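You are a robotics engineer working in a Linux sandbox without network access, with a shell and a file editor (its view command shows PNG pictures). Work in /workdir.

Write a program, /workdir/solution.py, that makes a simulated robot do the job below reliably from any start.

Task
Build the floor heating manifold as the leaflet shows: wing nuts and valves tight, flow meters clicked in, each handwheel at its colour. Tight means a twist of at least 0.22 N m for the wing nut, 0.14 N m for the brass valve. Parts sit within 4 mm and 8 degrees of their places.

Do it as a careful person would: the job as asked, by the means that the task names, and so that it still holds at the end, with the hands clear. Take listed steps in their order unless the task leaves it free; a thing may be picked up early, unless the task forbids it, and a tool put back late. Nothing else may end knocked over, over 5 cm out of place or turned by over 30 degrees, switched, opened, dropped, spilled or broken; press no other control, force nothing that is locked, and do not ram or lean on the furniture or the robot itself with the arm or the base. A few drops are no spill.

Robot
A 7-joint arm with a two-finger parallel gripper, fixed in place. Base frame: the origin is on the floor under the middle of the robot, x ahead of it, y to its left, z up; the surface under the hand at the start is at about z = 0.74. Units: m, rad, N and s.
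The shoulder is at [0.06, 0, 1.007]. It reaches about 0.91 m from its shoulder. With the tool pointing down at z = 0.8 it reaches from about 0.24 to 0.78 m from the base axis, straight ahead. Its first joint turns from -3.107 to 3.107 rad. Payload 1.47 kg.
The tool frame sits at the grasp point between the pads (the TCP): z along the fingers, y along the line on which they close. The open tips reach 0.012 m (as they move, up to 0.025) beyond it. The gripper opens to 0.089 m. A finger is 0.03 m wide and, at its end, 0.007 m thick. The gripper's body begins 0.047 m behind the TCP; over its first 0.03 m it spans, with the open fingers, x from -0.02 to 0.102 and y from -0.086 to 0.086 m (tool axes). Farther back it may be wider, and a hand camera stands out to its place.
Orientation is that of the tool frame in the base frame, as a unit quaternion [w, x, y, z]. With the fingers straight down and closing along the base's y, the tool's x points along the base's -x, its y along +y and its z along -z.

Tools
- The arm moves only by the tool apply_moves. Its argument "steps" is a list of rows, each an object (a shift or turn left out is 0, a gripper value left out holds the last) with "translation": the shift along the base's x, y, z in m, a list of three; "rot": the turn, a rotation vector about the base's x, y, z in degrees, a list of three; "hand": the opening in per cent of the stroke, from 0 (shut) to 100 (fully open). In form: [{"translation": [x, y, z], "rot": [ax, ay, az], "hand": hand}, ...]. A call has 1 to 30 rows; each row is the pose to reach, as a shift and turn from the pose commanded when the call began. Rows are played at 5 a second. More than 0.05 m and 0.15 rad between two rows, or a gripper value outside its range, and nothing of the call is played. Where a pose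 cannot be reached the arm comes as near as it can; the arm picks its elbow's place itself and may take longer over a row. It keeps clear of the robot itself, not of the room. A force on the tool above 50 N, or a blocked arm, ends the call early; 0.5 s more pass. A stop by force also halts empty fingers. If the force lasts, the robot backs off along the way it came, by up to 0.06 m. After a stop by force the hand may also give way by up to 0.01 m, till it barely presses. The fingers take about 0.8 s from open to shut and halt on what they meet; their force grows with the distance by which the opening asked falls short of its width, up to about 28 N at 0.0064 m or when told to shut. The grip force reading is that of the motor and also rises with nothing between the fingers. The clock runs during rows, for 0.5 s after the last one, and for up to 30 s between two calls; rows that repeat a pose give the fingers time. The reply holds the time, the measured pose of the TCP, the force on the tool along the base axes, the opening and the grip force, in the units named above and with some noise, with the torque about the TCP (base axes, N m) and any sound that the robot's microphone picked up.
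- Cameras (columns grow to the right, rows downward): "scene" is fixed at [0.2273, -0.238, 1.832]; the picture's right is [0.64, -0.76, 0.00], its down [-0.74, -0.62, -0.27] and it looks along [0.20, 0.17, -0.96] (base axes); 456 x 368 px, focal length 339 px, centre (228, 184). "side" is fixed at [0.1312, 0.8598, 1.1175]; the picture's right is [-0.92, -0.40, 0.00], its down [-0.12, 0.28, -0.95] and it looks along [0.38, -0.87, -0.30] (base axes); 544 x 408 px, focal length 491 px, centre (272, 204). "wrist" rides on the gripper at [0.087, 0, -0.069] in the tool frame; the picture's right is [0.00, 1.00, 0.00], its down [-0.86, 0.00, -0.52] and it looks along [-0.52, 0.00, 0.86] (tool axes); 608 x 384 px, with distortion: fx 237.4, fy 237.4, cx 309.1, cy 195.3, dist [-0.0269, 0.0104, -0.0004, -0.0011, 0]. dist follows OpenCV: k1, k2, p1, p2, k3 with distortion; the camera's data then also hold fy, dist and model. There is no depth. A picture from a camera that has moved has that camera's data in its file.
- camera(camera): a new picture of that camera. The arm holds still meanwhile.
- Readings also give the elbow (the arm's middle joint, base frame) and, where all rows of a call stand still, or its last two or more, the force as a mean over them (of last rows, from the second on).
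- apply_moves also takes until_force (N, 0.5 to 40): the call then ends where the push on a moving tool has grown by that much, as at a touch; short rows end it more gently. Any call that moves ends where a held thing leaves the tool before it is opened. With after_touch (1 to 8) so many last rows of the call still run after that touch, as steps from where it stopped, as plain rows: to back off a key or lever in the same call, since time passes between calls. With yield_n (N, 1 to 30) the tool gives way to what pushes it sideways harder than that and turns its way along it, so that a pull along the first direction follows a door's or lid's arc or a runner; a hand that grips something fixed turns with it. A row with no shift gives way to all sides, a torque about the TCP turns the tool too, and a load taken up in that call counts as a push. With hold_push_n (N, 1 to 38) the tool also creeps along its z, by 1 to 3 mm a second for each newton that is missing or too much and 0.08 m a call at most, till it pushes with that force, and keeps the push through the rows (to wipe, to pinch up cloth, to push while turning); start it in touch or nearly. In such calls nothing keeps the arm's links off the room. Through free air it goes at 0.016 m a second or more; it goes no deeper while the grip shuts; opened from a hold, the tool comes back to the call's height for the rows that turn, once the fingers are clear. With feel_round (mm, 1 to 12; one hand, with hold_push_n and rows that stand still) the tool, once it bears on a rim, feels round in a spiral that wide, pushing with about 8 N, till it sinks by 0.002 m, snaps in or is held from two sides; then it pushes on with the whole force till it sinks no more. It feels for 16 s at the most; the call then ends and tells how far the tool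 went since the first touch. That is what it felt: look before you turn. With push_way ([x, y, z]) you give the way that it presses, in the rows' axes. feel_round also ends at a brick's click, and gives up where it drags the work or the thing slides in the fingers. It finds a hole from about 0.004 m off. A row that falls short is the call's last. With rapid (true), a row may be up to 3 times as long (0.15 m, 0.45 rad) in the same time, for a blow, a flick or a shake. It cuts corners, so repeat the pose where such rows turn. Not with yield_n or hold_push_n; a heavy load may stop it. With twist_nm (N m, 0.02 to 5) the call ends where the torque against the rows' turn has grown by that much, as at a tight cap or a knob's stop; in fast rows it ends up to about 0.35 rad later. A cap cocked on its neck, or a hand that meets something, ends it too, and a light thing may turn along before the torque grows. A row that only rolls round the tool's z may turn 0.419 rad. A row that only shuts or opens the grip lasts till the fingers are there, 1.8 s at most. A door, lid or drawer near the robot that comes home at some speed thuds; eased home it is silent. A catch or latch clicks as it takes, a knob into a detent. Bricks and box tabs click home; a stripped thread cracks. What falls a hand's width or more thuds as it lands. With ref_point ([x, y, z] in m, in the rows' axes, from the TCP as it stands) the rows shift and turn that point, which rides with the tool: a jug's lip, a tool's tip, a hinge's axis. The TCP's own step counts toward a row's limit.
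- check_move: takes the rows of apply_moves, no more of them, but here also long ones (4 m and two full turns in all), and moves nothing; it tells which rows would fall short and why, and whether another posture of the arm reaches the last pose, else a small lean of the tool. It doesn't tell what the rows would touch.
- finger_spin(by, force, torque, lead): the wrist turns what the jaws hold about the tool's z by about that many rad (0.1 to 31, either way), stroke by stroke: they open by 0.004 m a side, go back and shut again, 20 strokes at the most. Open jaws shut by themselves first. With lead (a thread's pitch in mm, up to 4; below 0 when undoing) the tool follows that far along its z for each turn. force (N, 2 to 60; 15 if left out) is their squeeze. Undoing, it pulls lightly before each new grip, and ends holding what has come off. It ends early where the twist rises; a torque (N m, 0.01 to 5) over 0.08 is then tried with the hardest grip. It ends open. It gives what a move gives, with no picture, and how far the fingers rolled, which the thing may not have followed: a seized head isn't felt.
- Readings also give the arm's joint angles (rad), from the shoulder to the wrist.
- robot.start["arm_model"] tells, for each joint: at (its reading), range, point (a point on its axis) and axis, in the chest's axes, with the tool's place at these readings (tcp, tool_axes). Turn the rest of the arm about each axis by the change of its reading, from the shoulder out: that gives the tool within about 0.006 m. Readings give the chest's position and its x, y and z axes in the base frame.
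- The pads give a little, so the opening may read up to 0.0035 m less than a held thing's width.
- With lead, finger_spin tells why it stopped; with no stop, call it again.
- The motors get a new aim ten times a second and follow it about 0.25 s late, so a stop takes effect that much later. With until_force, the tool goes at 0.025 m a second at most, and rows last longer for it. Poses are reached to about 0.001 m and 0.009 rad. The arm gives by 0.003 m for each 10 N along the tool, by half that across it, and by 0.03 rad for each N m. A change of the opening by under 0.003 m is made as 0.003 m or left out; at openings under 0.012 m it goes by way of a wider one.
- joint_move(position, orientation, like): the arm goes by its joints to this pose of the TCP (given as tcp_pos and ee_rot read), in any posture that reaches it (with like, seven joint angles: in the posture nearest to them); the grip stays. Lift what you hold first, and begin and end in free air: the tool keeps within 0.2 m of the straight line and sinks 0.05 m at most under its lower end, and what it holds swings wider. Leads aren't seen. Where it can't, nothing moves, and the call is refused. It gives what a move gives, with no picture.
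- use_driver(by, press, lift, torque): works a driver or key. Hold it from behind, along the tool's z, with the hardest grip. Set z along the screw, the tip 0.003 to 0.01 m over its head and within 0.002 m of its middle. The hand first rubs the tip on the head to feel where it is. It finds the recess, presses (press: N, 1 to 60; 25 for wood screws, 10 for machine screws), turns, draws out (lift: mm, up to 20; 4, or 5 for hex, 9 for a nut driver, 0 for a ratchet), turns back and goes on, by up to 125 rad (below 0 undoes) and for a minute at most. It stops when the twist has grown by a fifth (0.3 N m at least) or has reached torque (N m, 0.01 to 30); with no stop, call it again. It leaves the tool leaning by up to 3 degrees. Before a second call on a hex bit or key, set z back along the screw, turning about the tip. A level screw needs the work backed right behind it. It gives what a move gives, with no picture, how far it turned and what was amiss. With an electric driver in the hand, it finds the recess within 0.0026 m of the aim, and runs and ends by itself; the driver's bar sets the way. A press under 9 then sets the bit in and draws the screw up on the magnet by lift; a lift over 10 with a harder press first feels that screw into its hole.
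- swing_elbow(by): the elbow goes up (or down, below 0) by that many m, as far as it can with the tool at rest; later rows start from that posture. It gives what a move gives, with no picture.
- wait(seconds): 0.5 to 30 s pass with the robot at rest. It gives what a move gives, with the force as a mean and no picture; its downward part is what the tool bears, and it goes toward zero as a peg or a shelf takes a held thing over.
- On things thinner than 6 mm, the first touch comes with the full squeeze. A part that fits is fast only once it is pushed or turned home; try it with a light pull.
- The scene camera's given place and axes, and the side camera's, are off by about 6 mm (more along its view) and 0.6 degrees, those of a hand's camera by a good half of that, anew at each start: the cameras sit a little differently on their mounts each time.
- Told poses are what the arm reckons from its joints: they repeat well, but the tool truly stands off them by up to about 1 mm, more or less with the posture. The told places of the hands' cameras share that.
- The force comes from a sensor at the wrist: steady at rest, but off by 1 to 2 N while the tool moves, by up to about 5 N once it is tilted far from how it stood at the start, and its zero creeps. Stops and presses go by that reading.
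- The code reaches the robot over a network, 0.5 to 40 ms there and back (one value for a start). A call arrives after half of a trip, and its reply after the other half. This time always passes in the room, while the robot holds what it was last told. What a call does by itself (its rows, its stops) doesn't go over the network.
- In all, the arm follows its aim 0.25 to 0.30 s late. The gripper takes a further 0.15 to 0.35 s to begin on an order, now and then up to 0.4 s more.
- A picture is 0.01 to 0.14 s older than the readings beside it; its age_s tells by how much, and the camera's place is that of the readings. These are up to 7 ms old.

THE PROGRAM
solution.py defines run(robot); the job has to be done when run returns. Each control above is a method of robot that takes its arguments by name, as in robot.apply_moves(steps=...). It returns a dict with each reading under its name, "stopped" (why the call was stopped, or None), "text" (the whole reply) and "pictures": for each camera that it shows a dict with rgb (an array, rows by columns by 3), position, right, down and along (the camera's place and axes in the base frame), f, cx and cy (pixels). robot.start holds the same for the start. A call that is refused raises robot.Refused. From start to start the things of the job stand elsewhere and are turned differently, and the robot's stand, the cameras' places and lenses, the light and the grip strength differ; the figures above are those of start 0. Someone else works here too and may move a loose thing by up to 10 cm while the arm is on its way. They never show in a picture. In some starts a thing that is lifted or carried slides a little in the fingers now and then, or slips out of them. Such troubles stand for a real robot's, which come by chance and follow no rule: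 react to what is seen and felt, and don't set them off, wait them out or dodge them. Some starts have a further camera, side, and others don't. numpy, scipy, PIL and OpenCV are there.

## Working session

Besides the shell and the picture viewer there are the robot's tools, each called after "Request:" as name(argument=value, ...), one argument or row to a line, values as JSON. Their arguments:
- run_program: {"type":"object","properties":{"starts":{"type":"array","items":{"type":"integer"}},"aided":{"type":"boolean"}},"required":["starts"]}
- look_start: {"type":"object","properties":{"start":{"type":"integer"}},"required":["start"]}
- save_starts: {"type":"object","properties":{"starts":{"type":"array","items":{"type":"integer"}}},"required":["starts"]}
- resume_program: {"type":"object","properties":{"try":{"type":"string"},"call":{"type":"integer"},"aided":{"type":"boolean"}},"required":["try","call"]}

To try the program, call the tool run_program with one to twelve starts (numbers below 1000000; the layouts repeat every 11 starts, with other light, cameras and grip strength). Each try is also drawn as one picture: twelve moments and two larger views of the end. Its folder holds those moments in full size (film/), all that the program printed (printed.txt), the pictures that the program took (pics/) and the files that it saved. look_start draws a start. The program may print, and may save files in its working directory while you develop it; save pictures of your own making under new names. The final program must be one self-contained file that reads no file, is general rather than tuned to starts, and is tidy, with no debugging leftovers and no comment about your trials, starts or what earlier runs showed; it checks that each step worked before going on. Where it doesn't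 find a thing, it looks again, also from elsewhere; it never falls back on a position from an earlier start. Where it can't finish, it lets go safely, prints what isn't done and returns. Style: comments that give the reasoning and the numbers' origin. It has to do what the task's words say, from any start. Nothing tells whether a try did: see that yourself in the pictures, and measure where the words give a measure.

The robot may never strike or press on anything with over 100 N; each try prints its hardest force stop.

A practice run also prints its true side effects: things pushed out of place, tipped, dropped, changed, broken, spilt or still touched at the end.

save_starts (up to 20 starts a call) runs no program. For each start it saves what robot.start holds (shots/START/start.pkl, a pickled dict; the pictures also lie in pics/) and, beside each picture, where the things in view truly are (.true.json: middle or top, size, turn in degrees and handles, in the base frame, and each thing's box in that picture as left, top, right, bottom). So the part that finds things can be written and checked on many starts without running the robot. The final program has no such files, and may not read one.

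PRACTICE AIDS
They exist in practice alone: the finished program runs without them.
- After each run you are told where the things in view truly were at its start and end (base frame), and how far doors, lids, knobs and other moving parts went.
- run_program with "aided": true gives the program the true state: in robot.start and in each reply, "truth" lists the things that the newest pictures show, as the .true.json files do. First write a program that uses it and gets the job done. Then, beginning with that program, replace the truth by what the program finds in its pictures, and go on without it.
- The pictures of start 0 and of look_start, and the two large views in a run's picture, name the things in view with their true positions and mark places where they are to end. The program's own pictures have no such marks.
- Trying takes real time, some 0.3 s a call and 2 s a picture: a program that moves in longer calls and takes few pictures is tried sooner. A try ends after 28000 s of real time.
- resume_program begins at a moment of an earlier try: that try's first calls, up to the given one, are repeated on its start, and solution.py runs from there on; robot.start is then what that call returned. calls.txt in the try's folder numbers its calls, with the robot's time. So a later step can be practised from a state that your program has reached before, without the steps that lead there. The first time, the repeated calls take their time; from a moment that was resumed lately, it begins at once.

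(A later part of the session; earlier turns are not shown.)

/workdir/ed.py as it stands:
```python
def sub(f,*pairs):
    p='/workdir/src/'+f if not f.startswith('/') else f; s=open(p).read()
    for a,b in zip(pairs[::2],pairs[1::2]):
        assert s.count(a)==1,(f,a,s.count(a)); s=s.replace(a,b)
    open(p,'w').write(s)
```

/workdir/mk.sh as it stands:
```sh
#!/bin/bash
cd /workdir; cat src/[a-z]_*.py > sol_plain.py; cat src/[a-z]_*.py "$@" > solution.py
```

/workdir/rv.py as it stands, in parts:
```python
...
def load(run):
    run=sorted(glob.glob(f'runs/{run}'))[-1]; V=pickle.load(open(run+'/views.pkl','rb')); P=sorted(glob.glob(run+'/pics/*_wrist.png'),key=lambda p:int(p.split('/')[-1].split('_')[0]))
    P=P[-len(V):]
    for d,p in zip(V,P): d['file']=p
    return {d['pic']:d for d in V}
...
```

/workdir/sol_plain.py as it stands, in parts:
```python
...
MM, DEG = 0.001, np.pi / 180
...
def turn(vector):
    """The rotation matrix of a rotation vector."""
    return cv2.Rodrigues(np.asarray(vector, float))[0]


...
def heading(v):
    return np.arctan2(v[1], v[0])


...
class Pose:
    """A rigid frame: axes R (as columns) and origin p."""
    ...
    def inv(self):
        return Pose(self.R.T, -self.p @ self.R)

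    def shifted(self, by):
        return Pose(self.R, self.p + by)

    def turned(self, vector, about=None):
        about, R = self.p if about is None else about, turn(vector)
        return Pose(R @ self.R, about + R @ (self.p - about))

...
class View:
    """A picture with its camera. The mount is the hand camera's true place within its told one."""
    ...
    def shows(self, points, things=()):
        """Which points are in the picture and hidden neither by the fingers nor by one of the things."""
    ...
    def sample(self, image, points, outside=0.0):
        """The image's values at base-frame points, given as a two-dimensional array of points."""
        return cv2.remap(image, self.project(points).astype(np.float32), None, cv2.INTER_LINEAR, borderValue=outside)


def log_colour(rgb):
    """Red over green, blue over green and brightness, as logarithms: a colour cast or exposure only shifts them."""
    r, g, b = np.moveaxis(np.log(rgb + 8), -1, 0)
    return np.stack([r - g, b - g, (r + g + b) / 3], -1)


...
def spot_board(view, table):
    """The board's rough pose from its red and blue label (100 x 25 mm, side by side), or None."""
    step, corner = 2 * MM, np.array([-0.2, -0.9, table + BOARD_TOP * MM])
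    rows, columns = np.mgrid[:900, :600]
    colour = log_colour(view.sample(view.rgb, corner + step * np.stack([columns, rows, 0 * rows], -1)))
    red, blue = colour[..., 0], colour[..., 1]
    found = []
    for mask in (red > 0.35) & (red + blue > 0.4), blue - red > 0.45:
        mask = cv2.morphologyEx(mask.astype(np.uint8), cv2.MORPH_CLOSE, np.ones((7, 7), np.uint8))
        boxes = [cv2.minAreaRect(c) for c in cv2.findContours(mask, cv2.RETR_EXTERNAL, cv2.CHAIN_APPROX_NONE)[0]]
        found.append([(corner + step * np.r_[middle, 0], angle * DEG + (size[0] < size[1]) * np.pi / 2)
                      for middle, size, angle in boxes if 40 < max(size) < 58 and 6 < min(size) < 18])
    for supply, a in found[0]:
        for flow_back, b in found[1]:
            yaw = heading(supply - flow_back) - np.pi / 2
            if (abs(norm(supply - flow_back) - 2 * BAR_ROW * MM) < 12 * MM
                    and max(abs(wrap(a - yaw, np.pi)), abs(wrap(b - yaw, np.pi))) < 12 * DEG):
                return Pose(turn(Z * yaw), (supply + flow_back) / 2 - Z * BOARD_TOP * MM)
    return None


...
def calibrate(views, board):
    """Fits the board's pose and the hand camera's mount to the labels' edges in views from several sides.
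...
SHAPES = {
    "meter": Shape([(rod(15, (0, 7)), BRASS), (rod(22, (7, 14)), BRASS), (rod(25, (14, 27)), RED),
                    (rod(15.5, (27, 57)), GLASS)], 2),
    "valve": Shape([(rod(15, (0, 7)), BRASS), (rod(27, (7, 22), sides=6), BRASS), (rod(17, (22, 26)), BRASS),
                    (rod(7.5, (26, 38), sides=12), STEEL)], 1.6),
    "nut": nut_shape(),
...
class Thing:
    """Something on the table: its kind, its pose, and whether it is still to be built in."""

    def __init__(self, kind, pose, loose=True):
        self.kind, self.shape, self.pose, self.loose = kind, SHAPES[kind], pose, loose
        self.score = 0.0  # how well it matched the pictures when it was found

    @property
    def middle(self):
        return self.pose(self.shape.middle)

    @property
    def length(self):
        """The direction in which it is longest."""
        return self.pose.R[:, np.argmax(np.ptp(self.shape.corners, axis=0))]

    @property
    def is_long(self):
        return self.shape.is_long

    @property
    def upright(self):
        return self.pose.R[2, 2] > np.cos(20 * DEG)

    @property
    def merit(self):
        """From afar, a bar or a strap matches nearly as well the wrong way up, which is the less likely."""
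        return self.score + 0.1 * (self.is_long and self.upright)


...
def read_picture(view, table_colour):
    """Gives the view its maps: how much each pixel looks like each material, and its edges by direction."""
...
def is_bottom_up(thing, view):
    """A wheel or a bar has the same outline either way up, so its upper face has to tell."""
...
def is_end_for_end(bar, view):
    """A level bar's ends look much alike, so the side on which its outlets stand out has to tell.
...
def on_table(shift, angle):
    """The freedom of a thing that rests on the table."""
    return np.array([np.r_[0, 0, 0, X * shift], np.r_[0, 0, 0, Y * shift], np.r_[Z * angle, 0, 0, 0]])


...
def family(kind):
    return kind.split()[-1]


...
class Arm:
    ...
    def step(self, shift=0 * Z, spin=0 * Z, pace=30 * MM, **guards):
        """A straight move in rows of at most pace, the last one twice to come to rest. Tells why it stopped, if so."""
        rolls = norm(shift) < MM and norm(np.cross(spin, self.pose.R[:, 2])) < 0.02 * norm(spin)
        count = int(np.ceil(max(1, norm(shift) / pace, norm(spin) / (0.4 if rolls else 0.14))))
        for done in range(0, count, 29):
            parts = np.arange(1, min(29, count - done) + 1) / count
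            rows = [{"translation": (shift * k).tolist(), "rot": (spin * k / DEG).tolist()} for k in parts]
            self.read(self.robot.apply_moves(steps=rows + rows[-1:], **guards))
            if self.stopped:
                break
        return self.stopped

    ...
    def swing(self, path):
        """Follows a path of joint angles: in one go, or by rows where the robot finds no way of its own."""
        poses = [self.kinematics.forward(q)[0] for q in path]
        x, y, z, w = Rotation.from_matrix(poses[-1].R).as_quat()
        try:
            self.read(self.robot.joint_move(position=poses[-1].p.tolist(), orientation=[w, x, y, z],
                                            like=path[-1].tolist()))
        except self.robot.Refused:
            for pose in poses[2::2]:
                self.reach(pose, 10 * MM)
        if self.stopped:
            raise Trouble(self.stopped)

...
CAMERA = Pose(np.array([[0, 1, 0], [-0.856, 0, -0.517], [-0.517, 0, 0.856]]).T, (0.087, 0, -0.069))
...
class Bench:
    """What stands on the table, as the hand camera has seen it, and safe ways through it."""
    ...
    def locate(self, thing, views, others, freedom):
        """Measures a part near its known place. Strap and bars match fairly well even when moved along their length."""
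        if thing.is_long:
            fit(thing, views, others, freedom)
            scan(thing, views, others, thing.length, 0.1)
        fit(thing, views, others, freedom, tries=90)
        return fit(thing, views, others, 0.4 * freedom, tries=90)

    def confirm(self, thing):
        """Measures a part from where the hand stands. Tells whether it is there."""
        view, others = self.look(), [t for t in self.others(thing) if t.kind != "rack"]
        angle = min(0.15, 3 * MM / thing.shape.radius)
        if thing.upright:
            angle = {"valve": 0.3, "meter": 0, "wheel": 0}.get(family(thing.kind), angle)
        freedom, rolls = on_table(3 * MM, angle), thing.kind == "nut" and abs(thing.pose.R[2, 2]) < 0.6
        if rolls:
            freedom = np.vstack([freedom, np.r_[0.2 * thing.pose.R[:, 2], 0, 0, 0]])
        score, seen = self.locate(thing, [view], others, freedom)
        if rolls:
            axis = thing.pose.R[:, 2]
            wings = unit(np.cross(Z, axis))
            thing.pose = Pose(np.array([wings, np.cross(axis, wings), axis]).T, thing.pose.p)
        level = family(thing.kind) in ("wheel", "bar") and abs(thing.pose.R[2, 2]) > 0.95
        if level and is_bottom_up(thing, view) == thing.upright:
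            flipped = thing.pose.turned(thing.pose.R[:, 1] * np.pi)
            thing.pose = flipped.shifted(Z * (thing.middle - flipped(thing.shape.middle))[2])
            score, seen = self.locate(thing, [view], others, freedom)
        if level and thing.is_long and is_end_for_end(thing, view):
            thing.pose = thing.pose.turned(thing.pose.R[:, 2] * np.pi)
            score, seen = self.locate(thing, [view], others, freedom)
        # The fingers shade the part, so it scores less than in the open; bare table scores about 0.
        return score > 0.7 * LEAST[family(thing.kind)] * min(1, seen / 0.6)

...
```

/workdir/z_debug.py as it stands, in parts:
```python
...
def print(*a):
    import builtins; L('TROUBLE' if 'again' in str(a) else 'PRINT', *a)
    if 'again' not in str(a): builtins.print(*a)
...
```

View /workdir/v/a.png

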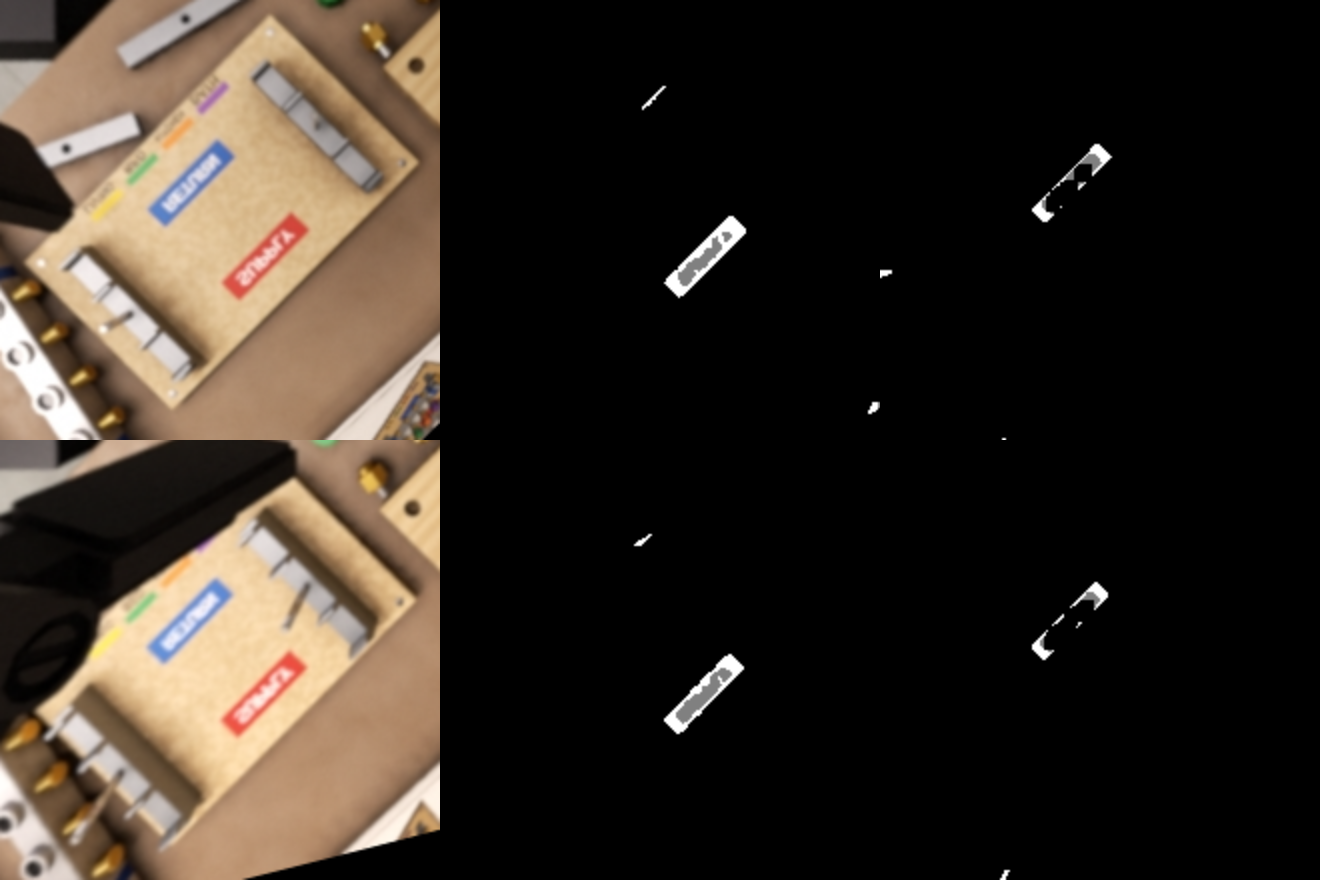

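```bash
cd /workdir && awk '{print $1,$2,$4}' runs/038_start207/calls.txt | sed -n 60,175p | tr '\n' ';' | sed 's/apply_moves/am/g; s/joint_move/jm/g'; ls runs/038_start207/pics | grep png | tr '\n' ' ' | sed 's/_wrist.png//g'
```

```text
60 113.8 am;61 115.1 am;62 116.9 am;63 116.9 camera;64 118.6 am;65 119.6 am;66 123.7 jm;67 125.2 am;68 125.2 camera;69 126.5 am;70 128.6 am;71 130.2 am;72 130.2 camera;73 131.9 am;74 133.1 am;75 133.9 swing_elbow;76 135.2 am;77 137.2 am;78 139.1 jm;79 139.1 camera;80 141.5 jm;81 141.5 camera;82 145.4 jm;83 145.4 camera;84 152.8 am;85 156.5 jm;86 157.7 am;87 157.7 camera;88 159.0 am;89 159.9 am;90 162.1 am;91 163.6 am;92 163.6 camera;93 165.3 am;94 166.8 am;95 169.5 jm;96 170.7 am;97 171.6 am;98 172.5 am;99 176.8 am;100 178.6 am;101 179.9 am;102 181.6 am;103 181.6 camera;104 183.0 am;105 184.8 jm;106 186.0 am;107 186.0 camera;108 187.2 am;109 189.2 am;110 190.7 am;111 192.1 am;112 194.2 am;113 195.4 am;114 197.8 jm;115 197.8 camera;116 200.2 jm;117 200.2 camera;118 204.1 jm;119 204.1 camera;120 211.2 am;121 215.4 jm;122 216.6 am;123 216.6 camera;124 217.8 am;125 219.8 am;126 221.3 am;127 222.9 am;128 224.8 am;129 226.0 am;130 228.6 jm;131 228.6 camera;132 231.0 jm;133 231.0 camera;134 234.9 jm;135 234.9 camera;136 242.1 am;137 243.1 jm;138 244.2 am;139 244.2 camera;140 245.5 am;141 247.5 am;142 249.0 am;143 250.6 am;144 252.5 am;145 253.7 am;146 256.1 jm;147 256.1 camera;148 258.4 jm;149 258.4 camera;150 262.3 jm;151 262.3 camera;152 268.7 am;153 272.9 jm;154 274.1 am;155 274.1 camera;156 275.3 am;157 276.3 am;158 278.4 am;159 280.0 am;160 281.3 am;161 283.2 am;162 284.4 am;163 287.0 jm;164 287.0 camera;165 289.4 jm;166 289.4 camera;167 293.4 jm;168 293.4 camera;169 299.8 am;170 300.7 jm;171 301.9 am;172 301.9 camera;173 303.2 am;174 305.1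 am;175 306.7 am;000_scene.png 000_side.png 000 002 004 007 009 011 014 016 019 021 023 026 028 033 038 054 060 065 077 084 088 097 099 101 106 112 125 129 138 140 143 148 157 159 161 166 175 177 179 184 193 196 198 202 211 213 215 220 229 231 233 237 246 248 250 255 263 265 268 272 280 283 285 289 298 300 302 306 315 317 319 323 332 334 336 340 345 357 368 370 372 376 385 387 389 393 402 404 406 410 418 420 423 427 439 441 444 448 456 458 460 465 
```

View /workdir/runs/038_start207/film.png

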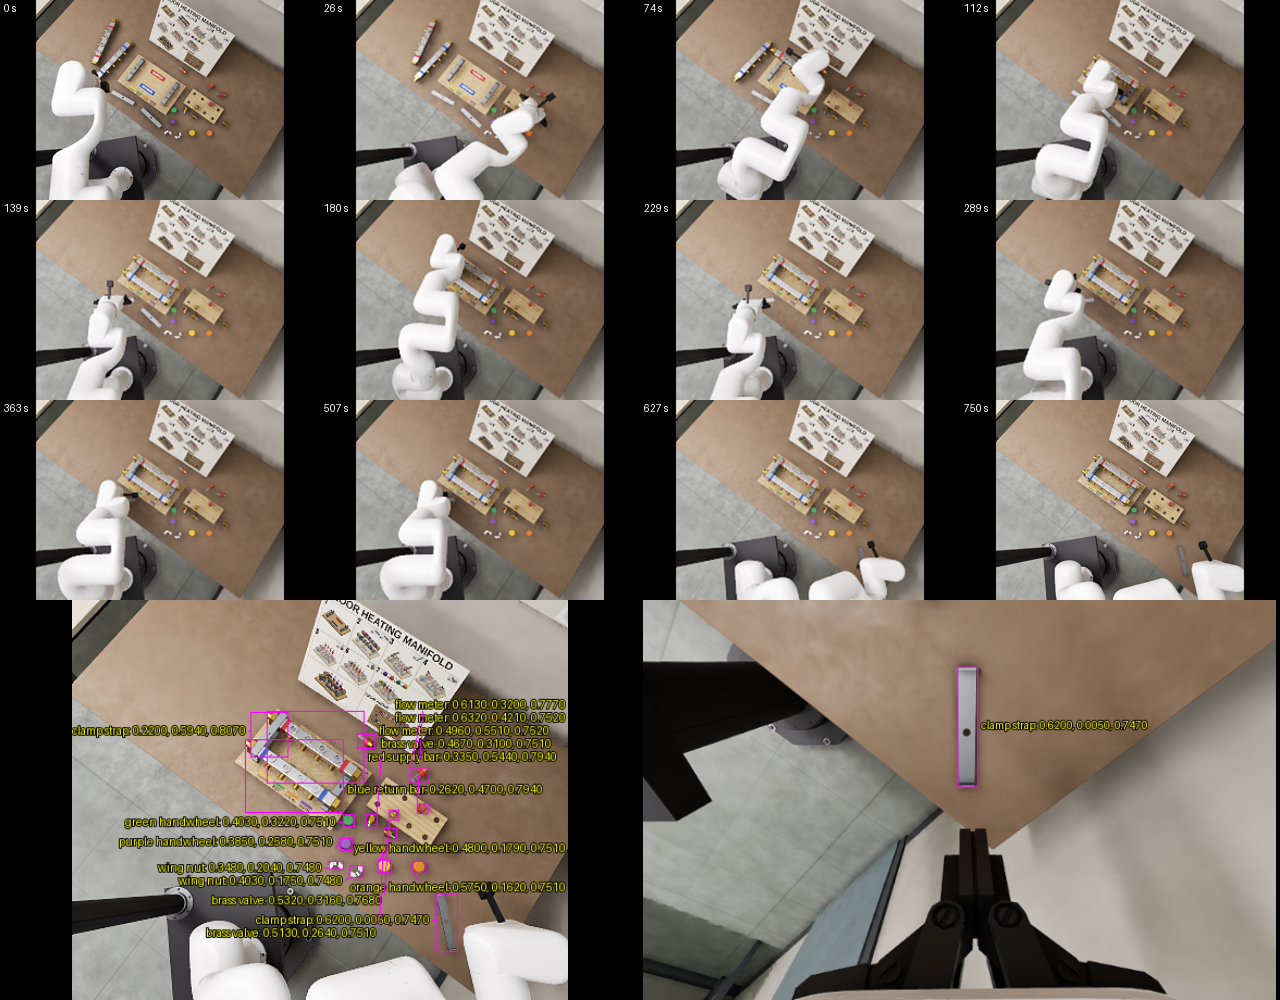

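```bash
cd /workdir && python - <<'EOF'
import cv2,glob,numpy as np
N='084 088 097 129 143 148 166 184 340 345 376 465'.split()
ims=[]
for n in N:
    im=cv2.imread(f'runs/038_start207/pics/{n}_wrist.png')[:, 84:524].copy(); cv2.putText(im,n,(5,20),0,0.7,(0,0,255),2); ims.append(im)
cv2.imwrite('v/a.png',np.vstack([np.hstack(ims[i:i+4]) for i in (0,4,8)]))
EOF
```

```text
(no output)
```

View /workdir/v/a.png

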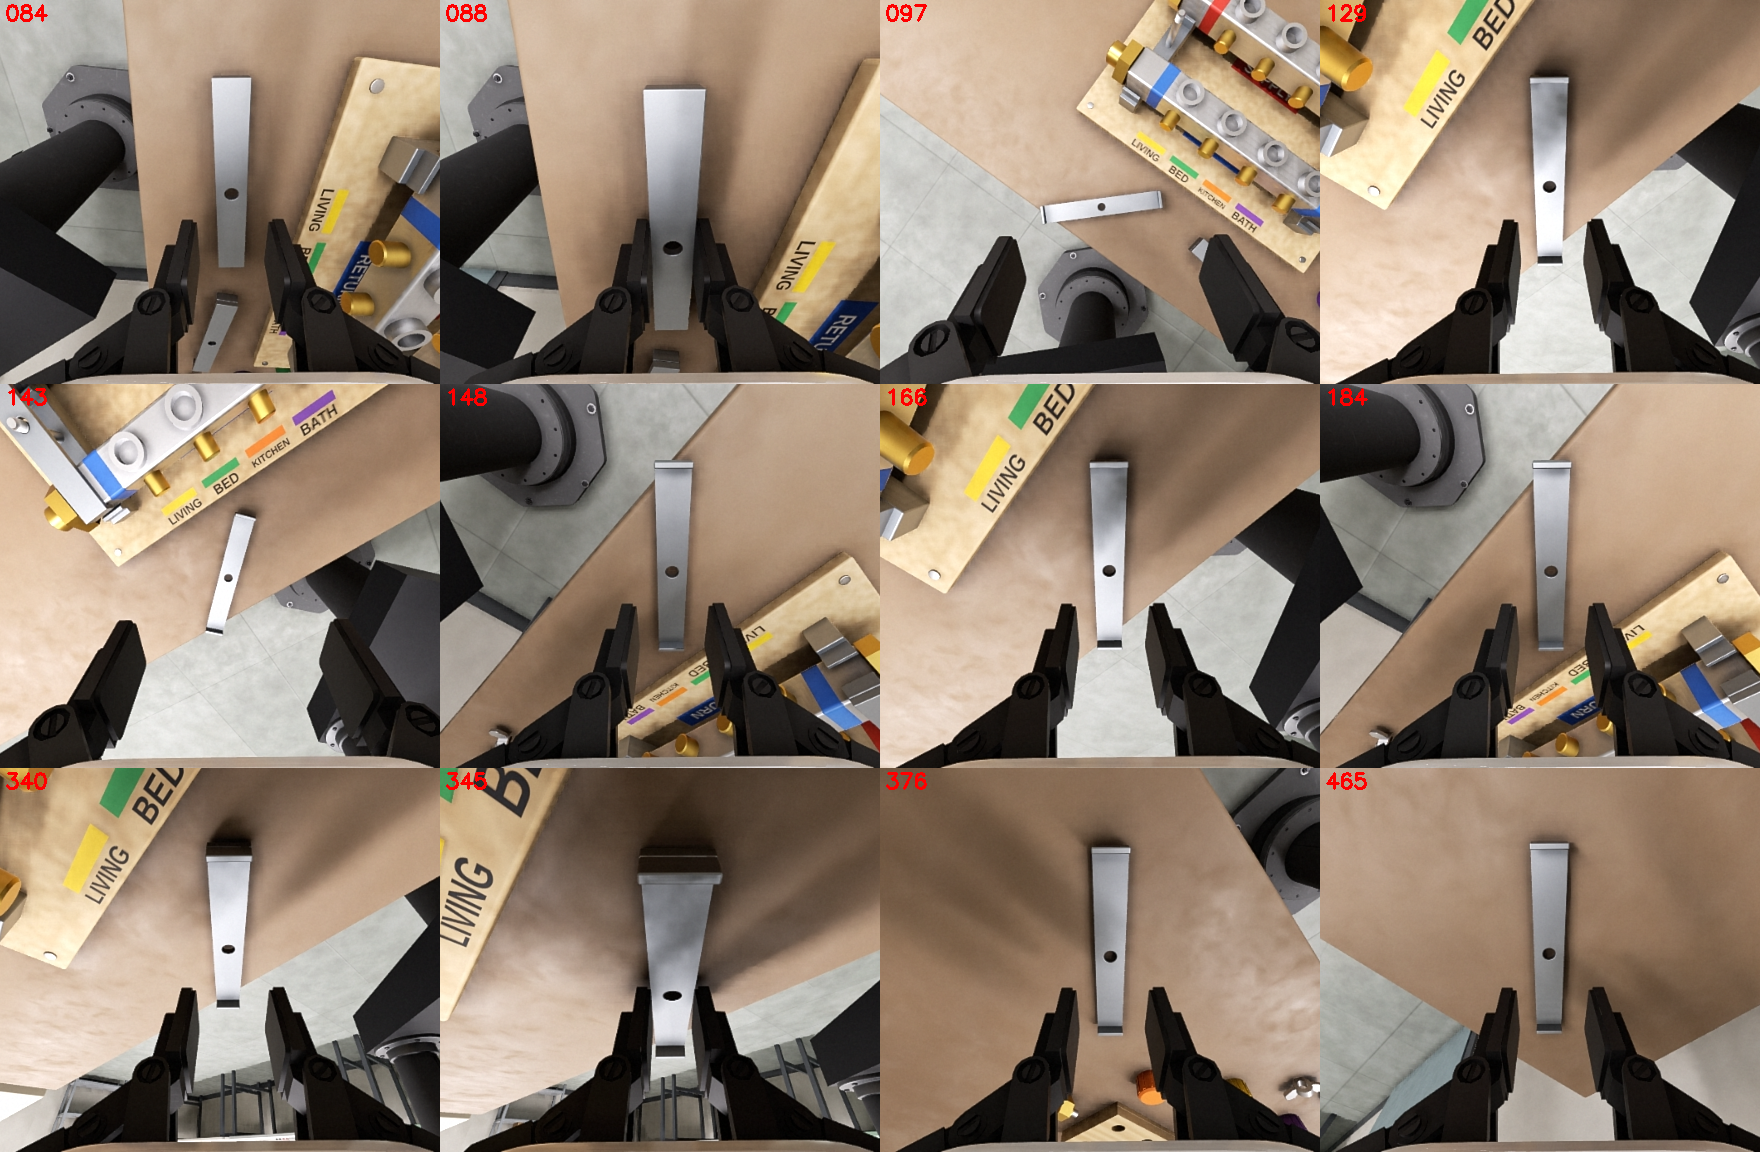

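```bash
cd /workdir && cat z_flip.py z_drop.py | head -70; cat > rj.py <<'EOF'
# views from the pictures of a run without a log
from sol_plain import *
import json,glob
def V(f,mount=Pose(),opening=0.089):
    j=json.load(open(f[:-4]+'.json')); j['rgb']=cv2.imread(f)[...,::-1]
    told=Pose(np.array([j['right'],j['down'],j['along']]).T,j['position'])
    return View(j,mount,told@CAMERA.inv(),opening)
def setup(run,first=1):
    P=sorted(glob.glob(f'runs/{run}/pics/*_wrist.png'),key=lambda p:int(p.split('/')[-1].split('_')[0]))
    Vs=[V(p) for p in P[first:first+12]]
    board=spot_board(Vs[0],0.74); close,wide=Vs[1:7],Vs[7:]
    board,mount=calibrate(close+wide[1::3],board)
    beside = board(np.array(list(product(np.r_[-500:-190:10, 190:500:10], range(-150, 150, 10), [0]))) * MM)
    colours=[]
    for view in wide:
        view.camera = view.told @ mount
        colours.append(view.sample(log_colour(view.rgb), beside[None])[0][view.shows(beside)])
    return board,mount,np.median(np.vstack(colours), 0)[:2]
EOF
cat > t22.py <<'EOF'
from rj import *
run='038_start207'; board,mount,colour=setup(run); print(board.p,mount.p)
def both(t,v,others=[]):
    fr=on_table(3*MM,3*MM/t.shape.radius); out=[]
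    f=t.pose.turned(t.pose.R[:,1]*np.pi); f=f.shifted(Z*(t.middle-f(t.shape.middle))[2])
    for pose in t.pose,f:
        s=Thing('strap',pose); out.append(Bench.locate(None,s,[v],others,fr)[0])
    return out
for n in '084 129 148 166 184 202 220 237 255 272 289 306 323 376 393 410 427 448 465'.split():
    v=read_picture(V(f'runs/{run}/pics/{n}_wrist.png',mount,0.036),colour)
    tool=v.tool; p=tool.p+tool.R[:,2]*((board.p[2]+0.009-tool.p[2])/tool.R[2,2])
    t=Thing('strap',Pose(turn(Z*heading(tool.R[:,1])),p))
    print(n,'up %.2f back %.2f'%tuple(both(t,v)))
EOF
OMP_NUM_THREADS=1 python t22.py
```

```text
def _build(self):
    b=self.bench; b.take_stock()
    for c in WHEEL_COLOURS:
        w=[t for t in b.things if t.kind==c+' wheel'][0]; seat=b.board@Pose(p=(0,-0.052,0.096))
        w.pose=w.pose.turned(X*np.pi,w.middle)
        try:
            for k in range(4):
                if w.upright: break
                self.advance([w],seat,None)
            p=self.planner.best([w],seat); self.arm.fingers(p.grasp.opening); b.travel((w.pose@p.grasp.tool).back(HOVER)); b.confirm(w); L('FLIPPED',c,_S['pic'])
        except Trouble as e:
            L('TROUBLE',e); self.let_go()
Job.build=_build
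# ---- fault injection (practice only)
_D = {'rng': None, 'done': {}, 'armed': None}
def _drop(arm, shift):
    L('INJECT', _S['job'].bench.held.kind, _D['armed'], _b(arm.pose.p))
    o = 100 * (arm.opening + 4 * MM) / STROKE
    rows = [{'translation': (shift * k / 4).tolist(), 'hand': o} for k in (1, 2, 3, 4, 4)]
    arm.read(arm.robot.apply_moves(steps=rows)); arm.fingers(0); _D['armed'] = None
    if arm.opening < 2 * MM: raise Trouble('injected')
_pick0 = Job.pick
def _pick(s, plan, seat):
    p = _pick0(s, plan, seat); _D['armed'] = None
    if _D['rng'] is None: _D['rng'] = np.random.default_rng(int(abs(s.bench.mount.p[0]) * 1e7) + _SEED)
    if p:
        k = family(p.thing.kind); n = _D['done'].get(k, 0); r = _D['rng']
        if n < _QUOTA[k] and r.random() < 0.7:
            _D['done'][k] = n + 1; _D['armed'] = ('rise', r.uniform(0.3, 1)) if r.random() < 0.45 else ('swing', r.uniform(0.1, 1.1))
    return p
Job.pick = _pick
_swing0, _reach0 = Arm.swing, Arm.reach
def _reach(s, target, *a, **k):
    if _D['armed'] and _D['armed'][0] == 'rise' and _sys._getframe(1).f_code.co_name == 'travel' and _S['job'].bench.held:
        _reach0(s, s.pose.shifted((target.p - s.pose.p) * _D['armed'][1] * 0.8)); _drop(s, (target.p - s.pose.p) * 0.8)
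    return _reach0(s, target, *a, **k)
def _swing(s, path):
    if _D['armed'] and _D['armed'][0] == 'swing' and _S['job'].bench.held:
        f = min(1, _D['armed'][1]); at = lambda f: path[0] + (path[-1] - path[0]) * min(1, max(0.01, f))
        whole = norm(s.kinematics.forward(path[-1])[0].p - s.pose.p) + 1e-3; d = 0.04 / whole
        _swing0(s, np.linspace(path[0], at(f - d), 5)); sh = s.kinematics.forward(at(f + d))[0].p - s.pose.p
        _drop(s, sh * min(1, 0.1 / (norm(sh) + 1e-9)))
    return _swing0(s, path)
Arm.reach, Arm.swing = _reach, _swing
_wrap(Bench, 'find_perched', lambda s, a, r: '%s -> %s' % (a[0], a[0] not in s.missing() and _th(s.things[-1]) + ' %.2f' % s.things[-1].score))
[0.3065358  0.50403636 0.74005238] [-0.00398267  0.00240644 -0.00128666]
084 up 1.19 back 0.98
129 up 0.90 back 1.06
148 up 0.90 back 1.06
166 up 0.90 back 1.06
184 up 0.90 back 1.06
202 up 0.89 back 1.05
220 up 0.89 back 1.06
237 up 0.91 back 1.07
255 up 0.91 back 1.07
272 up 0.90 back 1.07
289 up 0.90 back 1.05
306 up 0.91 back 1.07
323 up 0.89 back 1.05
376 up 1.00 back 1.14
393 up 0.98 back 1.13
410 up 0.99 back 1.13
427 up 0.97 back 1.13
448 up 0.99 back 1.14
465 up 0.99 back 1.16
```

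```bash
cd /workdir && cat > t23.py <<'EOF'
from rv import *
def both(t,v,others=[]):
    fr=on_table(3*MM,3*MM/t.shape.radius); out=[]
    f=t.pose.turned(t.pose.R[:,1]*np.pi); f=f.shifted(Z*(t.middle-f(t.shape.middle))[2])
    for pose in t.pose,f:
        s=Thing('strap',pose); out.append(Bench.locate(None,s,[v],others,fr)[0])
    return out
for run in sorted(glob.glob('runs/*/views.pkl')):
    name=run.split('/')[1]
    try: D=load(name)
    except Exception as e: continue
    for n,d in D.items():
        if d['who']!='confirm': continue
        tool=Pose(*d['tool'])
        ths=[(norm((Pose(R,p)(SHAPES[k].middle)-tool.p)[:2]),i,k) for i,(k,R,p,l,h) in enumerate(d['things']) if l and k in SHAPES]
        if not ths: continue
        dist,i,k=min(ths)
        if k!='strap' or dist>0.08: continue
        v,T,h=view(d); t=T[i]; others=[o for o in T if o is not t and o.kind!='rack']
        if abs(t.pose.R[2,2])<0.95: continue
        a,b=both(t,v,others)
        print(name,n,'%.0f'%t.pose.R[2,2],'%.0f'%((t.middle[2]-0.74)/MM),'%.2f %.2f %.2f'%(a,b,a-b),flush=True)
EOF
OMP_NUM_THREADS=1 timeout 560 python t23.py > t23.out 2>&1; wc -l t23.out; sort -k7 -n t23.out | head -40; echo; awk '$4<20{print $7}' t23.out | sort -n | awk '{a[NR]=$1} END{print a[int(NR*0.05)],a[int(NR/2)],a[NR]}'; awk '$3<0' t23.out
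```

```text
444 t23.out
027_start132 29 -1 8 0.97 1.26 -0.29
027_start136 25 -1 7 0.96 1.25 -0.28
027_start137 24 -1 7 1.00 1.27 -0.28
026_start136 299 1 8 0.95 1.13 -0.18
026_start136 337 1 8 0.95 1.12 -0.17
026_start136 318 1 8 0.96 1.11 -0.15
026_start136 356 1 8 0.98 1.12 -0.15
026_start136 107 1 8 0.97 1.11 -0.14
026_start136 145 1 8 0.98 1.11 -0.14
026_start136 221 1 8 0.97 1.11 -0.14
026_start136 69 1 8 0.98 1.12 -0.14
026_start136 259 1 8 1.00 1.13 -0.13
026_start136 278 1 8 0.83 0.96 -0.13
026_start136 183 1 8 0.99 1.11 -0.12
026_start136 280 1 8 0.97 1.06 -0.09
026_start136 202 1 8 1.04 1.09 -0.06
026_start136 45 1 8 1.04 1.09 -0.05
026_start136 126 1 8 1.06 1.09 -0.04
026_start136 164 1 8 1.04 1.08 -0.04
026_start136 240 1 8 1.05 1.09 -0.04
026_start136 88 1 8 1.06 1.09 -0.04
020_start115 20 1 8 0.12 0.09 0.03
027_start132 37 -1 8 1.11 1.07 0.04
026_start135 52 1 74 1.00 0.95 0.06
027_start137 29 1 7 0.95 0.86 0.09
027_start137 31 1 66 0.89 0.78 0.11
027_start137 32 1 66 0.89 0.78 0.11
027_start137 35 1 66 0.91 0.80 0.11
027_start137 41 1 66 0.91 0.80 0.11
027_start137 38 1 66 0.91 0.80 0.12
027_start137 43 1 66 0.91 0.79 0.12
027_start137 44 1 66 0.91 0.79 0.12
027_start137 47 1 66 0.90 0.78 0.12
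026_start134 41 1 67 0.93 0.80 0.13
027_start137 40 1 66 0.90 0.77 0.14
027_start137 34 1 66 0.93 0.78 0.15
027_start137 37 1 66 0.92 0.77 0.15
027_start137 46 1 66 0.94 0.79 0.15
029_start155 21 1 66 0.95 0.78 0.17
026_start136 49 1 8 1.01 0.83 0.18

-0.13 0.25 0.43
027_start132 29 -1 8 0.97 1.26 -0.29
027_start132 37 -1 8 1.11 1.07 0.04
027_start136 25 -1 7 0.96 1.25 -0.28
027_start137 24 -1 7 1.00 1.27 -0.28
```

```bash
cd /workdir && python - <<'EOF'
import cv2,glob,numpy as np,json
N='336 340 345 357 368 370'.split()
ims=[]
for n in N:
    im=cv2.imread(f'runs/038_start207/pics/{n}_wrist.png').copy(); cv2.putText(im,n,(5,20),0,0.7,(0,0,255),2); ims.append(im)
    j=json.load(open(f'runs/038_start207/pics/{n}_wrist.json')); print(n,j['position'],j['along'])
cv2.imwrite('v/a.png',np.vstack([np.hstack(ims[i:i+3]) for i in (0,3)]))
EOF
awk '{print $1,$2,$4}' runs/038_start207/calls.txt | sed -n 296,345p | tr '\n' ';' | sed 's/apply_moves/am/g; s/joint_move/jm/g'; echo; grep -nE "strap" runs/027_start132/log.txt | cut -c1-150 | sed -n 1,40p
```

```text
336 [0.2134, 0.4415, 1.0019] [-0.3549, -0.0804, -0.9315]
340 [0.2413, 0.4162, 0.858] [-0.7789, 0.022, -0.6267]
345 [0.2202, 0.4173, 0.8064] [-0.7788, 0.0196, -0.627]
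357 [0.6188, 0.0895, 0.8951] [0.0015, -0.5179, -0.8555]
368 [0.6186, 0.0035, 1.0403] [0.0007, 0.0003, -1.0]
370 [0.6524, 0.0975, 1.0015] [-0.1208, -0.3387, -0.9331]
296 522.2 camera;297 529.4 am;298 530.9 jm;299 532.0 am;300 532.0 camera;301 533.7 am;302 535.6 am;303 537.1 am;304 537.2 camera;305 538.9 am;306 540.4 am;307 543.7 jm;308 545.6 am;309 549.4 am;310 550.7 am;311 552.5 am;312 553.5 am;313 554.6 am;314 556.0 jm;315 557.1 am;316 557.1 camera;317 558.4 am;318 560.5 am;319 561.4 am;320 562.4 am;321 563.9 am;322 565.3 am;323 567.4 am;324 568.6 am;325 571.1 jm;326 571.1 camera;327 573.4 jm;328 573.4 camera;329 577.3 jm;330 577.3 camera;331 584.5 am;332 585.5 jm;333 586.7 am;334 586.7 camera;335 588.0 am;336 590.1 am;337 591.6 am;338 593.2 am;339 595.1 am;340 596.3 am;341 598.8 jm;342 598.8 camera;343 601.1 jm;344 601.1 camera;345 605.0 jm;
30:update missing {}; rack [324.6 55.1 8.0] tilt 0 1.06; red bar [-353.7 0.0 22.5] tilt 0 0.76; blue bar [-249.7 31.1 22.5] tilt 0 0.80; strap [-59.5 
83:update missing {}; rack [324.6 55.1 8.0] tilt 0 1.06; strap [-59.8 -190.6 7.0] tilt 0 1.08; strap [339.2 -210.6 7.0] tilt 0 1.02; yellow wheel [413
111:best strap [-59.8 -190.6 7.0] tilt 0 cost 0.4 w 22.0 open 36.0 build (0.1s)
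117:confirm strap [-59.4 -190.8 7.0] tilt 0 True score 1.15 seen 1.00 (0.3s)
118:best strap [-59.4 -190.8 7.0] tilt 0 cost 0.4 w 22.0 open 36.0 build (0.1s)
126:INJECT strap ('edge', 0.0) [-425.0 90.0 14.2]
143:update missing {}; rack [324.6 55.1 8.0] tilt 0 1.06; strap [339.2 -210.6 7.0] tilt 0 1.02; yellow wheel [413.5 -42.8 11.0] tilt 0 1.03; green whe
144:INJECT strap ('back', 0.0) [339.2 -210.6 5.0]
145:best strap [339.2 -210.6 7.0] tilt 180 cost 33.4 w 22.0 open 36.0 lay (29.2s)
151:confirm strap [340.4 -209.6 7.0] tilt 180 True score 0.97 seen 1.00 (0.3s)
152:best strap [340.4 -209.6 7.0] tilt 180 cost 33.4 w 22.0 open 36.0 lay (28.0s)
178:update missing {}; rack [324.6 55.1 8.0] tilt 0 1.06; yellow wheel [413.5 -42.8 11.0] tilt 0 1.03; green wheel [211.0 -131.5 11.0] tilt 0 1.00; or
179:best strap [-435.1 94.3 7.0] tilt 0 cost 0.1 w 22.0 open 36.0 build (0.1s)
184:confirm strap [-435.3 94.3 7.0] tilt 0 True score 1.19 seen 1.00 (0.3s)
185:best strap [-435.3 94.3 7.0] tilt 0 cost 0.1 w 22.0 open 36.0 build (0.0s)
206:confirm strap [-125.3 -0.1 66.0] tilt 0 True score 0.93 seen 1.00 (0.3s)
207:install DONE strap [-125.3 -0.1 66.0] tilt 0 t=336 (1.1s)
208:best strap [-341.5 -25.3 7.0] tilt 180 cost 29.8 w 22.0 open 36.0 lay (30.3s)
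213:confirm strap [-341.0 -24.4 7.0] tilt 180 True score 1.11 seen 1.00 (0.3s)
214:best strap [-341.0 -24.4 7.0] tilt 180 cost 29.8 w 22.0 open 36.0 lay (30.3s)
248:update missing {}; rack [324.6 55.1 8.0] tilt 0 1.06; yellow wheel [413.5 -42.8 11.0] tilt 0 1.03; green wheel [211.0 -131.5 11.0] tilt 0 1.00; or
249:best strap [-345.2 -22.1 7.0] tilt 0 cost 0.2 w 22.0 open 36.0 build (0.0s)
254:confirm strap [-345.1 -21.5 7.0] tilt 0 True score 1.20 seen 1.00 (0.3s)
255:best strap [-345.1 -21.5 7.0] tilt 0 cost 0.2 w 22.0 open 36.0 build (0.0s)
285:confirm strap [124.4 0.2 66.0] tilt 0 True score 0.98 seen 1.00 (0.3s)
286:install DONE strap [124.4 0.2 66.0] tilt 0 t=495 (66.6s)
```

View /workdir/v/a.png

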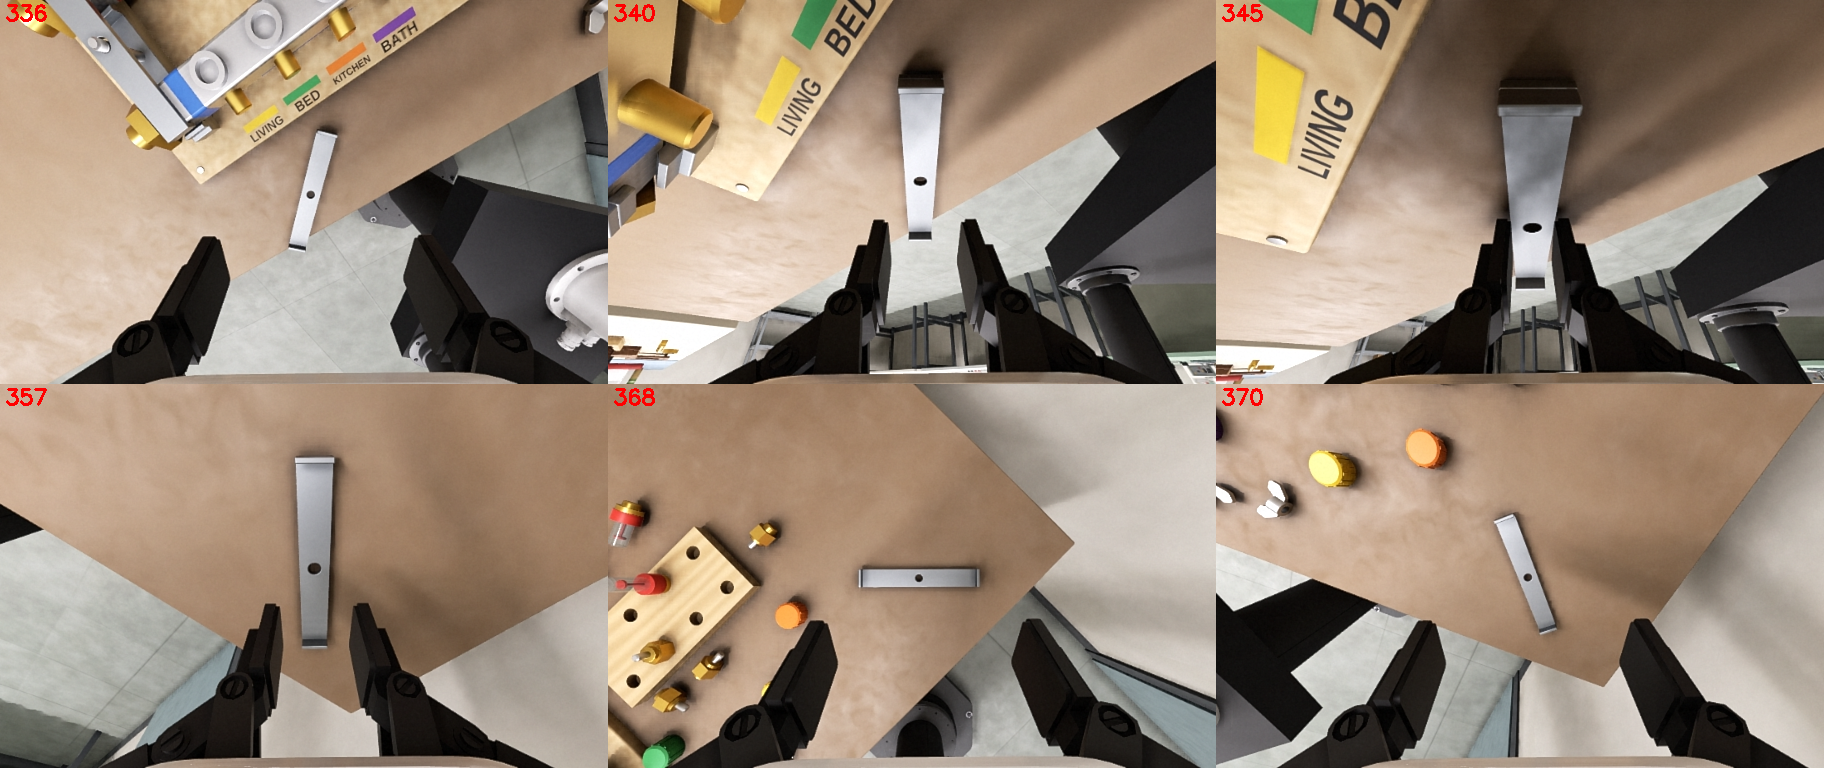

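```bash
cd /workdir && cat > /tmp/e1.py <<'EOF'
import sys; sys.path.insert(0,'/workdir')
from ed import sub
sub('c_shapes.py', '''    @property
    def merit(self):''', '''    @property
    def overturned(self):
        """Its pose if it lay the other way up."""
        pose = self.pose.turned(self.pose.R[:, 1] * np.pi)
        return pose.shifted(Z * (self.middle - pose(self.shape.middle))[2])

    @property
    def merit(self):''')
sub('g_bench.py', '''        level = family(thing.kind) in ("wheel", "bar") and abs(thing.pose.R[2, 2]) > 0.95
        if level and is_bottom_up(thing, view) == thing.upright:
            flipped = thing.pose.turned(thing.pose.R[:, 1] * np.pi)
            thing.pose = flipped.shifted(Z * (thing.middle - flipped(thing.shape.middle))[2])
            score, seen = self.locate(thing, [view], others, freedom)
        if level and thing.is_long and is_end_for_end(thing, view):
''', '''        # From afar, some level parts pass for lying the other way up or round; from here that can be told.
        kind = family(thing.kind) if abs(thing.pose.R[2, 2]) > 0.95 else None
        if (kind in ("wheel", "bar") and is_bottom_up(thing, view) == thing.upright
                or kind == "strap" and self.locate(Thing(kind, thing.overturned), [view], others, freedom)[0] > score):
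            thing.pose = thing.overturned
            score, seen = self.locate(thing, [view], others, freedom)
        if kind == "bar" and is_end_for_end(thing, view):
''')
sub('b_view.py', '''    """The board's rough pose from its red and blue label (100 x 25 mm, side by side), or None."""
''', '''    """The board's rough pose from its red and blue label (100 x 25 mm, side by side), or None.

    Blur mixes their white letters into them and a colour cast shifts them, so several thresholds are tried."""
''', '''    found = []
    for mask in (red > 0.35) & (red + blue > 0.4), blue - red > 0.45:
        mask = cv2.morphologyEx(mask.astype(np.uint8), cv2.MORPH_CLOSE, np.ones((7, 7), np.uint8))
        boxes = [cv2.minAreaRect(c) for c in cv2.findContours(mask, cv2.RETR_EXTERNAL, cv2.CHAIN_APPROX_NONE)[0]]
        found.append([(corner + step * np.r_[middle, 0], angle * DEG + (size[0] < size[1]) * np.pi / 2)
                      for middle, size, angle in boxes if 40 < max(size) < 58 and 6 < min(size) < 18])
''', '''    found = []
    for strength in np.minimum(red + 0.05, red + blue) - 0.4, blue - red - 0.45:
        strength = cv2.morphologyEx(strength, cv2.MORPH_CLOSE, np.ones((7, 7), np.uint8))
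        masks = [(strength > threshold).astype(np.uint8) for threshold in (0, -0.15, -0.3, 0.15)]
        boxes = [cv2.minAreaRect(outline) for mask in masks
                 for outline in cv2.findContours(mask, cv2.RETR_EXTERNAL, cv2.CHAIN_APPROX_NONE)[0]]
        found.append([(corner + step * np.r_[middle, 0], angle * DEG + (size[0] < size[1]) * np.pi / 2)
                      for middle, size, angle in boxes if 40 < max(size) < 58 and 6 < min(size) < 18])
''')
EOF
cp sol_plain.py old_plain.py; python /tmp/e1.py && ./mk.sh && awk 'length>120' solution.py; cat > t24.py <<'EOF'
from rj import *
import old_plain, sys
runs=sorted(glob.glob('runs/03[2368]_*')+glob.glob('runs/02[89]_*'))
for run in runs[int(sys.argv[1])::2]:
    P=sorted(glob.glob(f'{run}/pics/*_wrist.png'),key=lambda p:int(p.split('/')[-1].split('_')[0]))[:9]+[run+'/pics/000_scene.png']
    Vs=[V(p) for p in P]
    new=[spot_board(v,0.74) for v in Vs]; old=[old_plain.spot_board(v,0.74) for v in Vs]
    ref=np.median([b.p for b in new if b],0) if any(new) else None
    err=max([norm(b.p-ref) for b in new if b]+[0]); dif=max([norm(a.p-b.p) for a,b in zip(new,old) if a and b]+[0])
    print(run[5:],''.join('x' if b else '.' for b in old),''.join('x' if b else '.' for b in new),'err %.0f dif %.1f'%(err/MM,dif/MM),flush=True)
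EOF
(OMP_NUM_THREADS=1 timeout 560 python t24.py 0 > t24a.out 2>&1 &  OMP_NUM_THREADS=1 timeout 560 python t24.py 1 > t24b.out 2>&1; wait); sort t24a.out t24b.out
```

```text
028_start141 .xxxxxxx.x .xxxxxxx.x err 7 dif 0.0
028_start142 xxxxxxxx.. xxxxxxxx.. err 7 dif 0.0
028_start143 xxxxxxxx.. xxxxxxxx.x err 9 dif 0.0
028_start144 .xxxxxxx.x .xxxxxxx.x err 12 dif 0.0
028_start145 xxxxxxxx.. xxxxxxxx.x err 5 dif 0.0
028_start146 xxxxxxxx.x xxxxxxxx.x err 5 dif 0.0
028_start147 xxxxxxxx.. xxxxxxxx.. err 5 dif 0.0
028_start148 xxxxxxxx.. xxxxxxxx.. err 5 dif 0.0
028_start149 xxxxxxxx.. xxxxxxxx.x err 10 dif 0.0
028_start150 xxxxxxxx.. xxxxxxxx.x err 7 dif 0.0
028_start151 xxxxxxxx.. xxxxxxxx.x err 20 dif 0.0
029_start152 xxxxxxxx.. xxxxxxxx.x err 9 dif 0.0
029_start153 xxxxxxxx.. xxxxxxxx.. err 9 dif 0.0
029_start154 xxxxxxxx.x xxxxxxxx.x err 18 dif 0.0
029_start155 xxxxxxxx.. xxxxxxxx.x err 8 dif 0.0
029_start156 xxxxxxxx.. xxxxxxxx.. err 2 dif 0.0
029_start157 xxxxxxxx.. xxxxxxxx.. err 3 dif 0.0
032_start162 xxxxxxxx.. xxxxxxxx.. err 8 dif 0.0
032_start163 .xxxxxxx.x .xxxxxxx.x err 10 dif 0.0
032_start164 xxxxxxxx.. xxxxxxxx.. err 4 dif 0.0
032_start165 xxxxxxxx.x xxxxxxxx.x err 12 dif 0.0
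032_start166 xxxxxxxx.. xxxxxxxx.x err 7 dif 0.0
032_start167 xxxxxxxx.x xxxxxxxx.x err 6 dif 0.0
032_start168 .xxxxxxxx. .xxxxxxxxx err 6 dif 0.0
032_start169 xxxxxxxx.. xxxxxxxx.. err 6 dif 0.0
032_start170 .xxxxxxx.x .xxxxxxx.x err 10 dif 0.0
032_start171 xxxxxxxx.. xxxxxxxx.x err 11 dif 0.0
032_start172 .xxxxxxxx. .xxxxxxxxx err 12 dif 0.0
033_start173 .xxxxxxxx. .xxxxxxxx. err 8 dif 0.0
033_start174 .xxxxxxx.x .xxxxxxx.x err 10 dif 0.0
033_start175 .xxxxxxx.x .xxxxxxx.x err 7 dif 0.0
033_start176 xxxxxxxx.x xxxxxxxx.x err 13 dif 0.0
033_start177 .xxxxxxxx. .xxxxxxxx. err 6 dif 0.0
033_start178 xxxxxxxx.. xxxxxxxx.x err 12 dif 0.0
033_start179 xxxxxxxx.. xxxxxxxx.. err 3 dif 0.0
033_start180 xxxxxxxx.. xxxxxxxx.. err 3 dif 0.0
033_start181 xxxxxxxx.x xxxxxxxx.x err 2 dif 0.0
033_start182 xxxxxxxx.. xxxxxxxx.. err 7 dif 0.0
033_start183 xxxxxxxx.. xxxxxxxx.. err 1 dif 0.0
036_start184 xxxxxxxx.. xxxxxxxx.. err 6 dif 0.0
036_start185 .xxxxxxx.x .xxxxxxx.x err 13 dif 0.0
036_start186 .xxxxxxx.x .xxxxxxx.x err 15 dif 0.0
036_start187 xxxxxxxx.x xxxxxxxx.x err 8 dif 0.0
036_start188 xxxxxxxx.. xxxxxxxx.. err 4 dif 0.0
036_start189 xxxxxxxx.x xxxxxxxx.x err 16 dif 0.0
036_start190 xxxxxxxx.. xxxxxxxx.. err 4 dif 0.0
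036_start191 xxxxxxxx.. xxxxxxxx.. err 4 dif 0.0
036_start192 .xxxxxxxx. xxxxxxxxxx err 21 dif 0.0
036_start193 xxxxxxxx.. xxxxxxxx.x err 9 dif 0.0
036_start194 xxxxxxxx.. xxxxxxxx.x err 16 dif 0.0
036_start195 .xxxxxxx.x .xxxxxxx.x err 9 dif 0.0
038_start196 .xxxxxxx.x .xxxxxxx.x err 12 dif 0.0
038_start197 xxxxxxxx.. xxxxxxxx.. err 7 dif 0.0
038_start198 xxxxxxxx.. xxxxxxxx.. err 9 dif 0.0
038_start199 xxxxxxxx.. xxxxxxxx.x err 9 dif 0.0
038_start200 xxxxxxxx.. xxxxxxxx.x err 14 dif 0.0
038_start201 xxxxxxxx.. xxxxxxxx.. err 11 dif 0.0
038_start202 xxxxxxxx.x xxxxxxxx.x err 26 dif 0.0
038_start203 xxxxxxxx.. xxxxxxxx.. err 6 dif 0.0
038_start204 xxxxxxxx.x xxxxxxxx.x err 9 dif 0.0
038_start205 .xxxxxxxx. xxxxxxxxx. err 6 dif 0.0
038_start206 .......... .xx...x... err 2 dif 0.0
038_start207 xxxxxxxx.. xxxxxxxx.x err 9 dif 0.0
```

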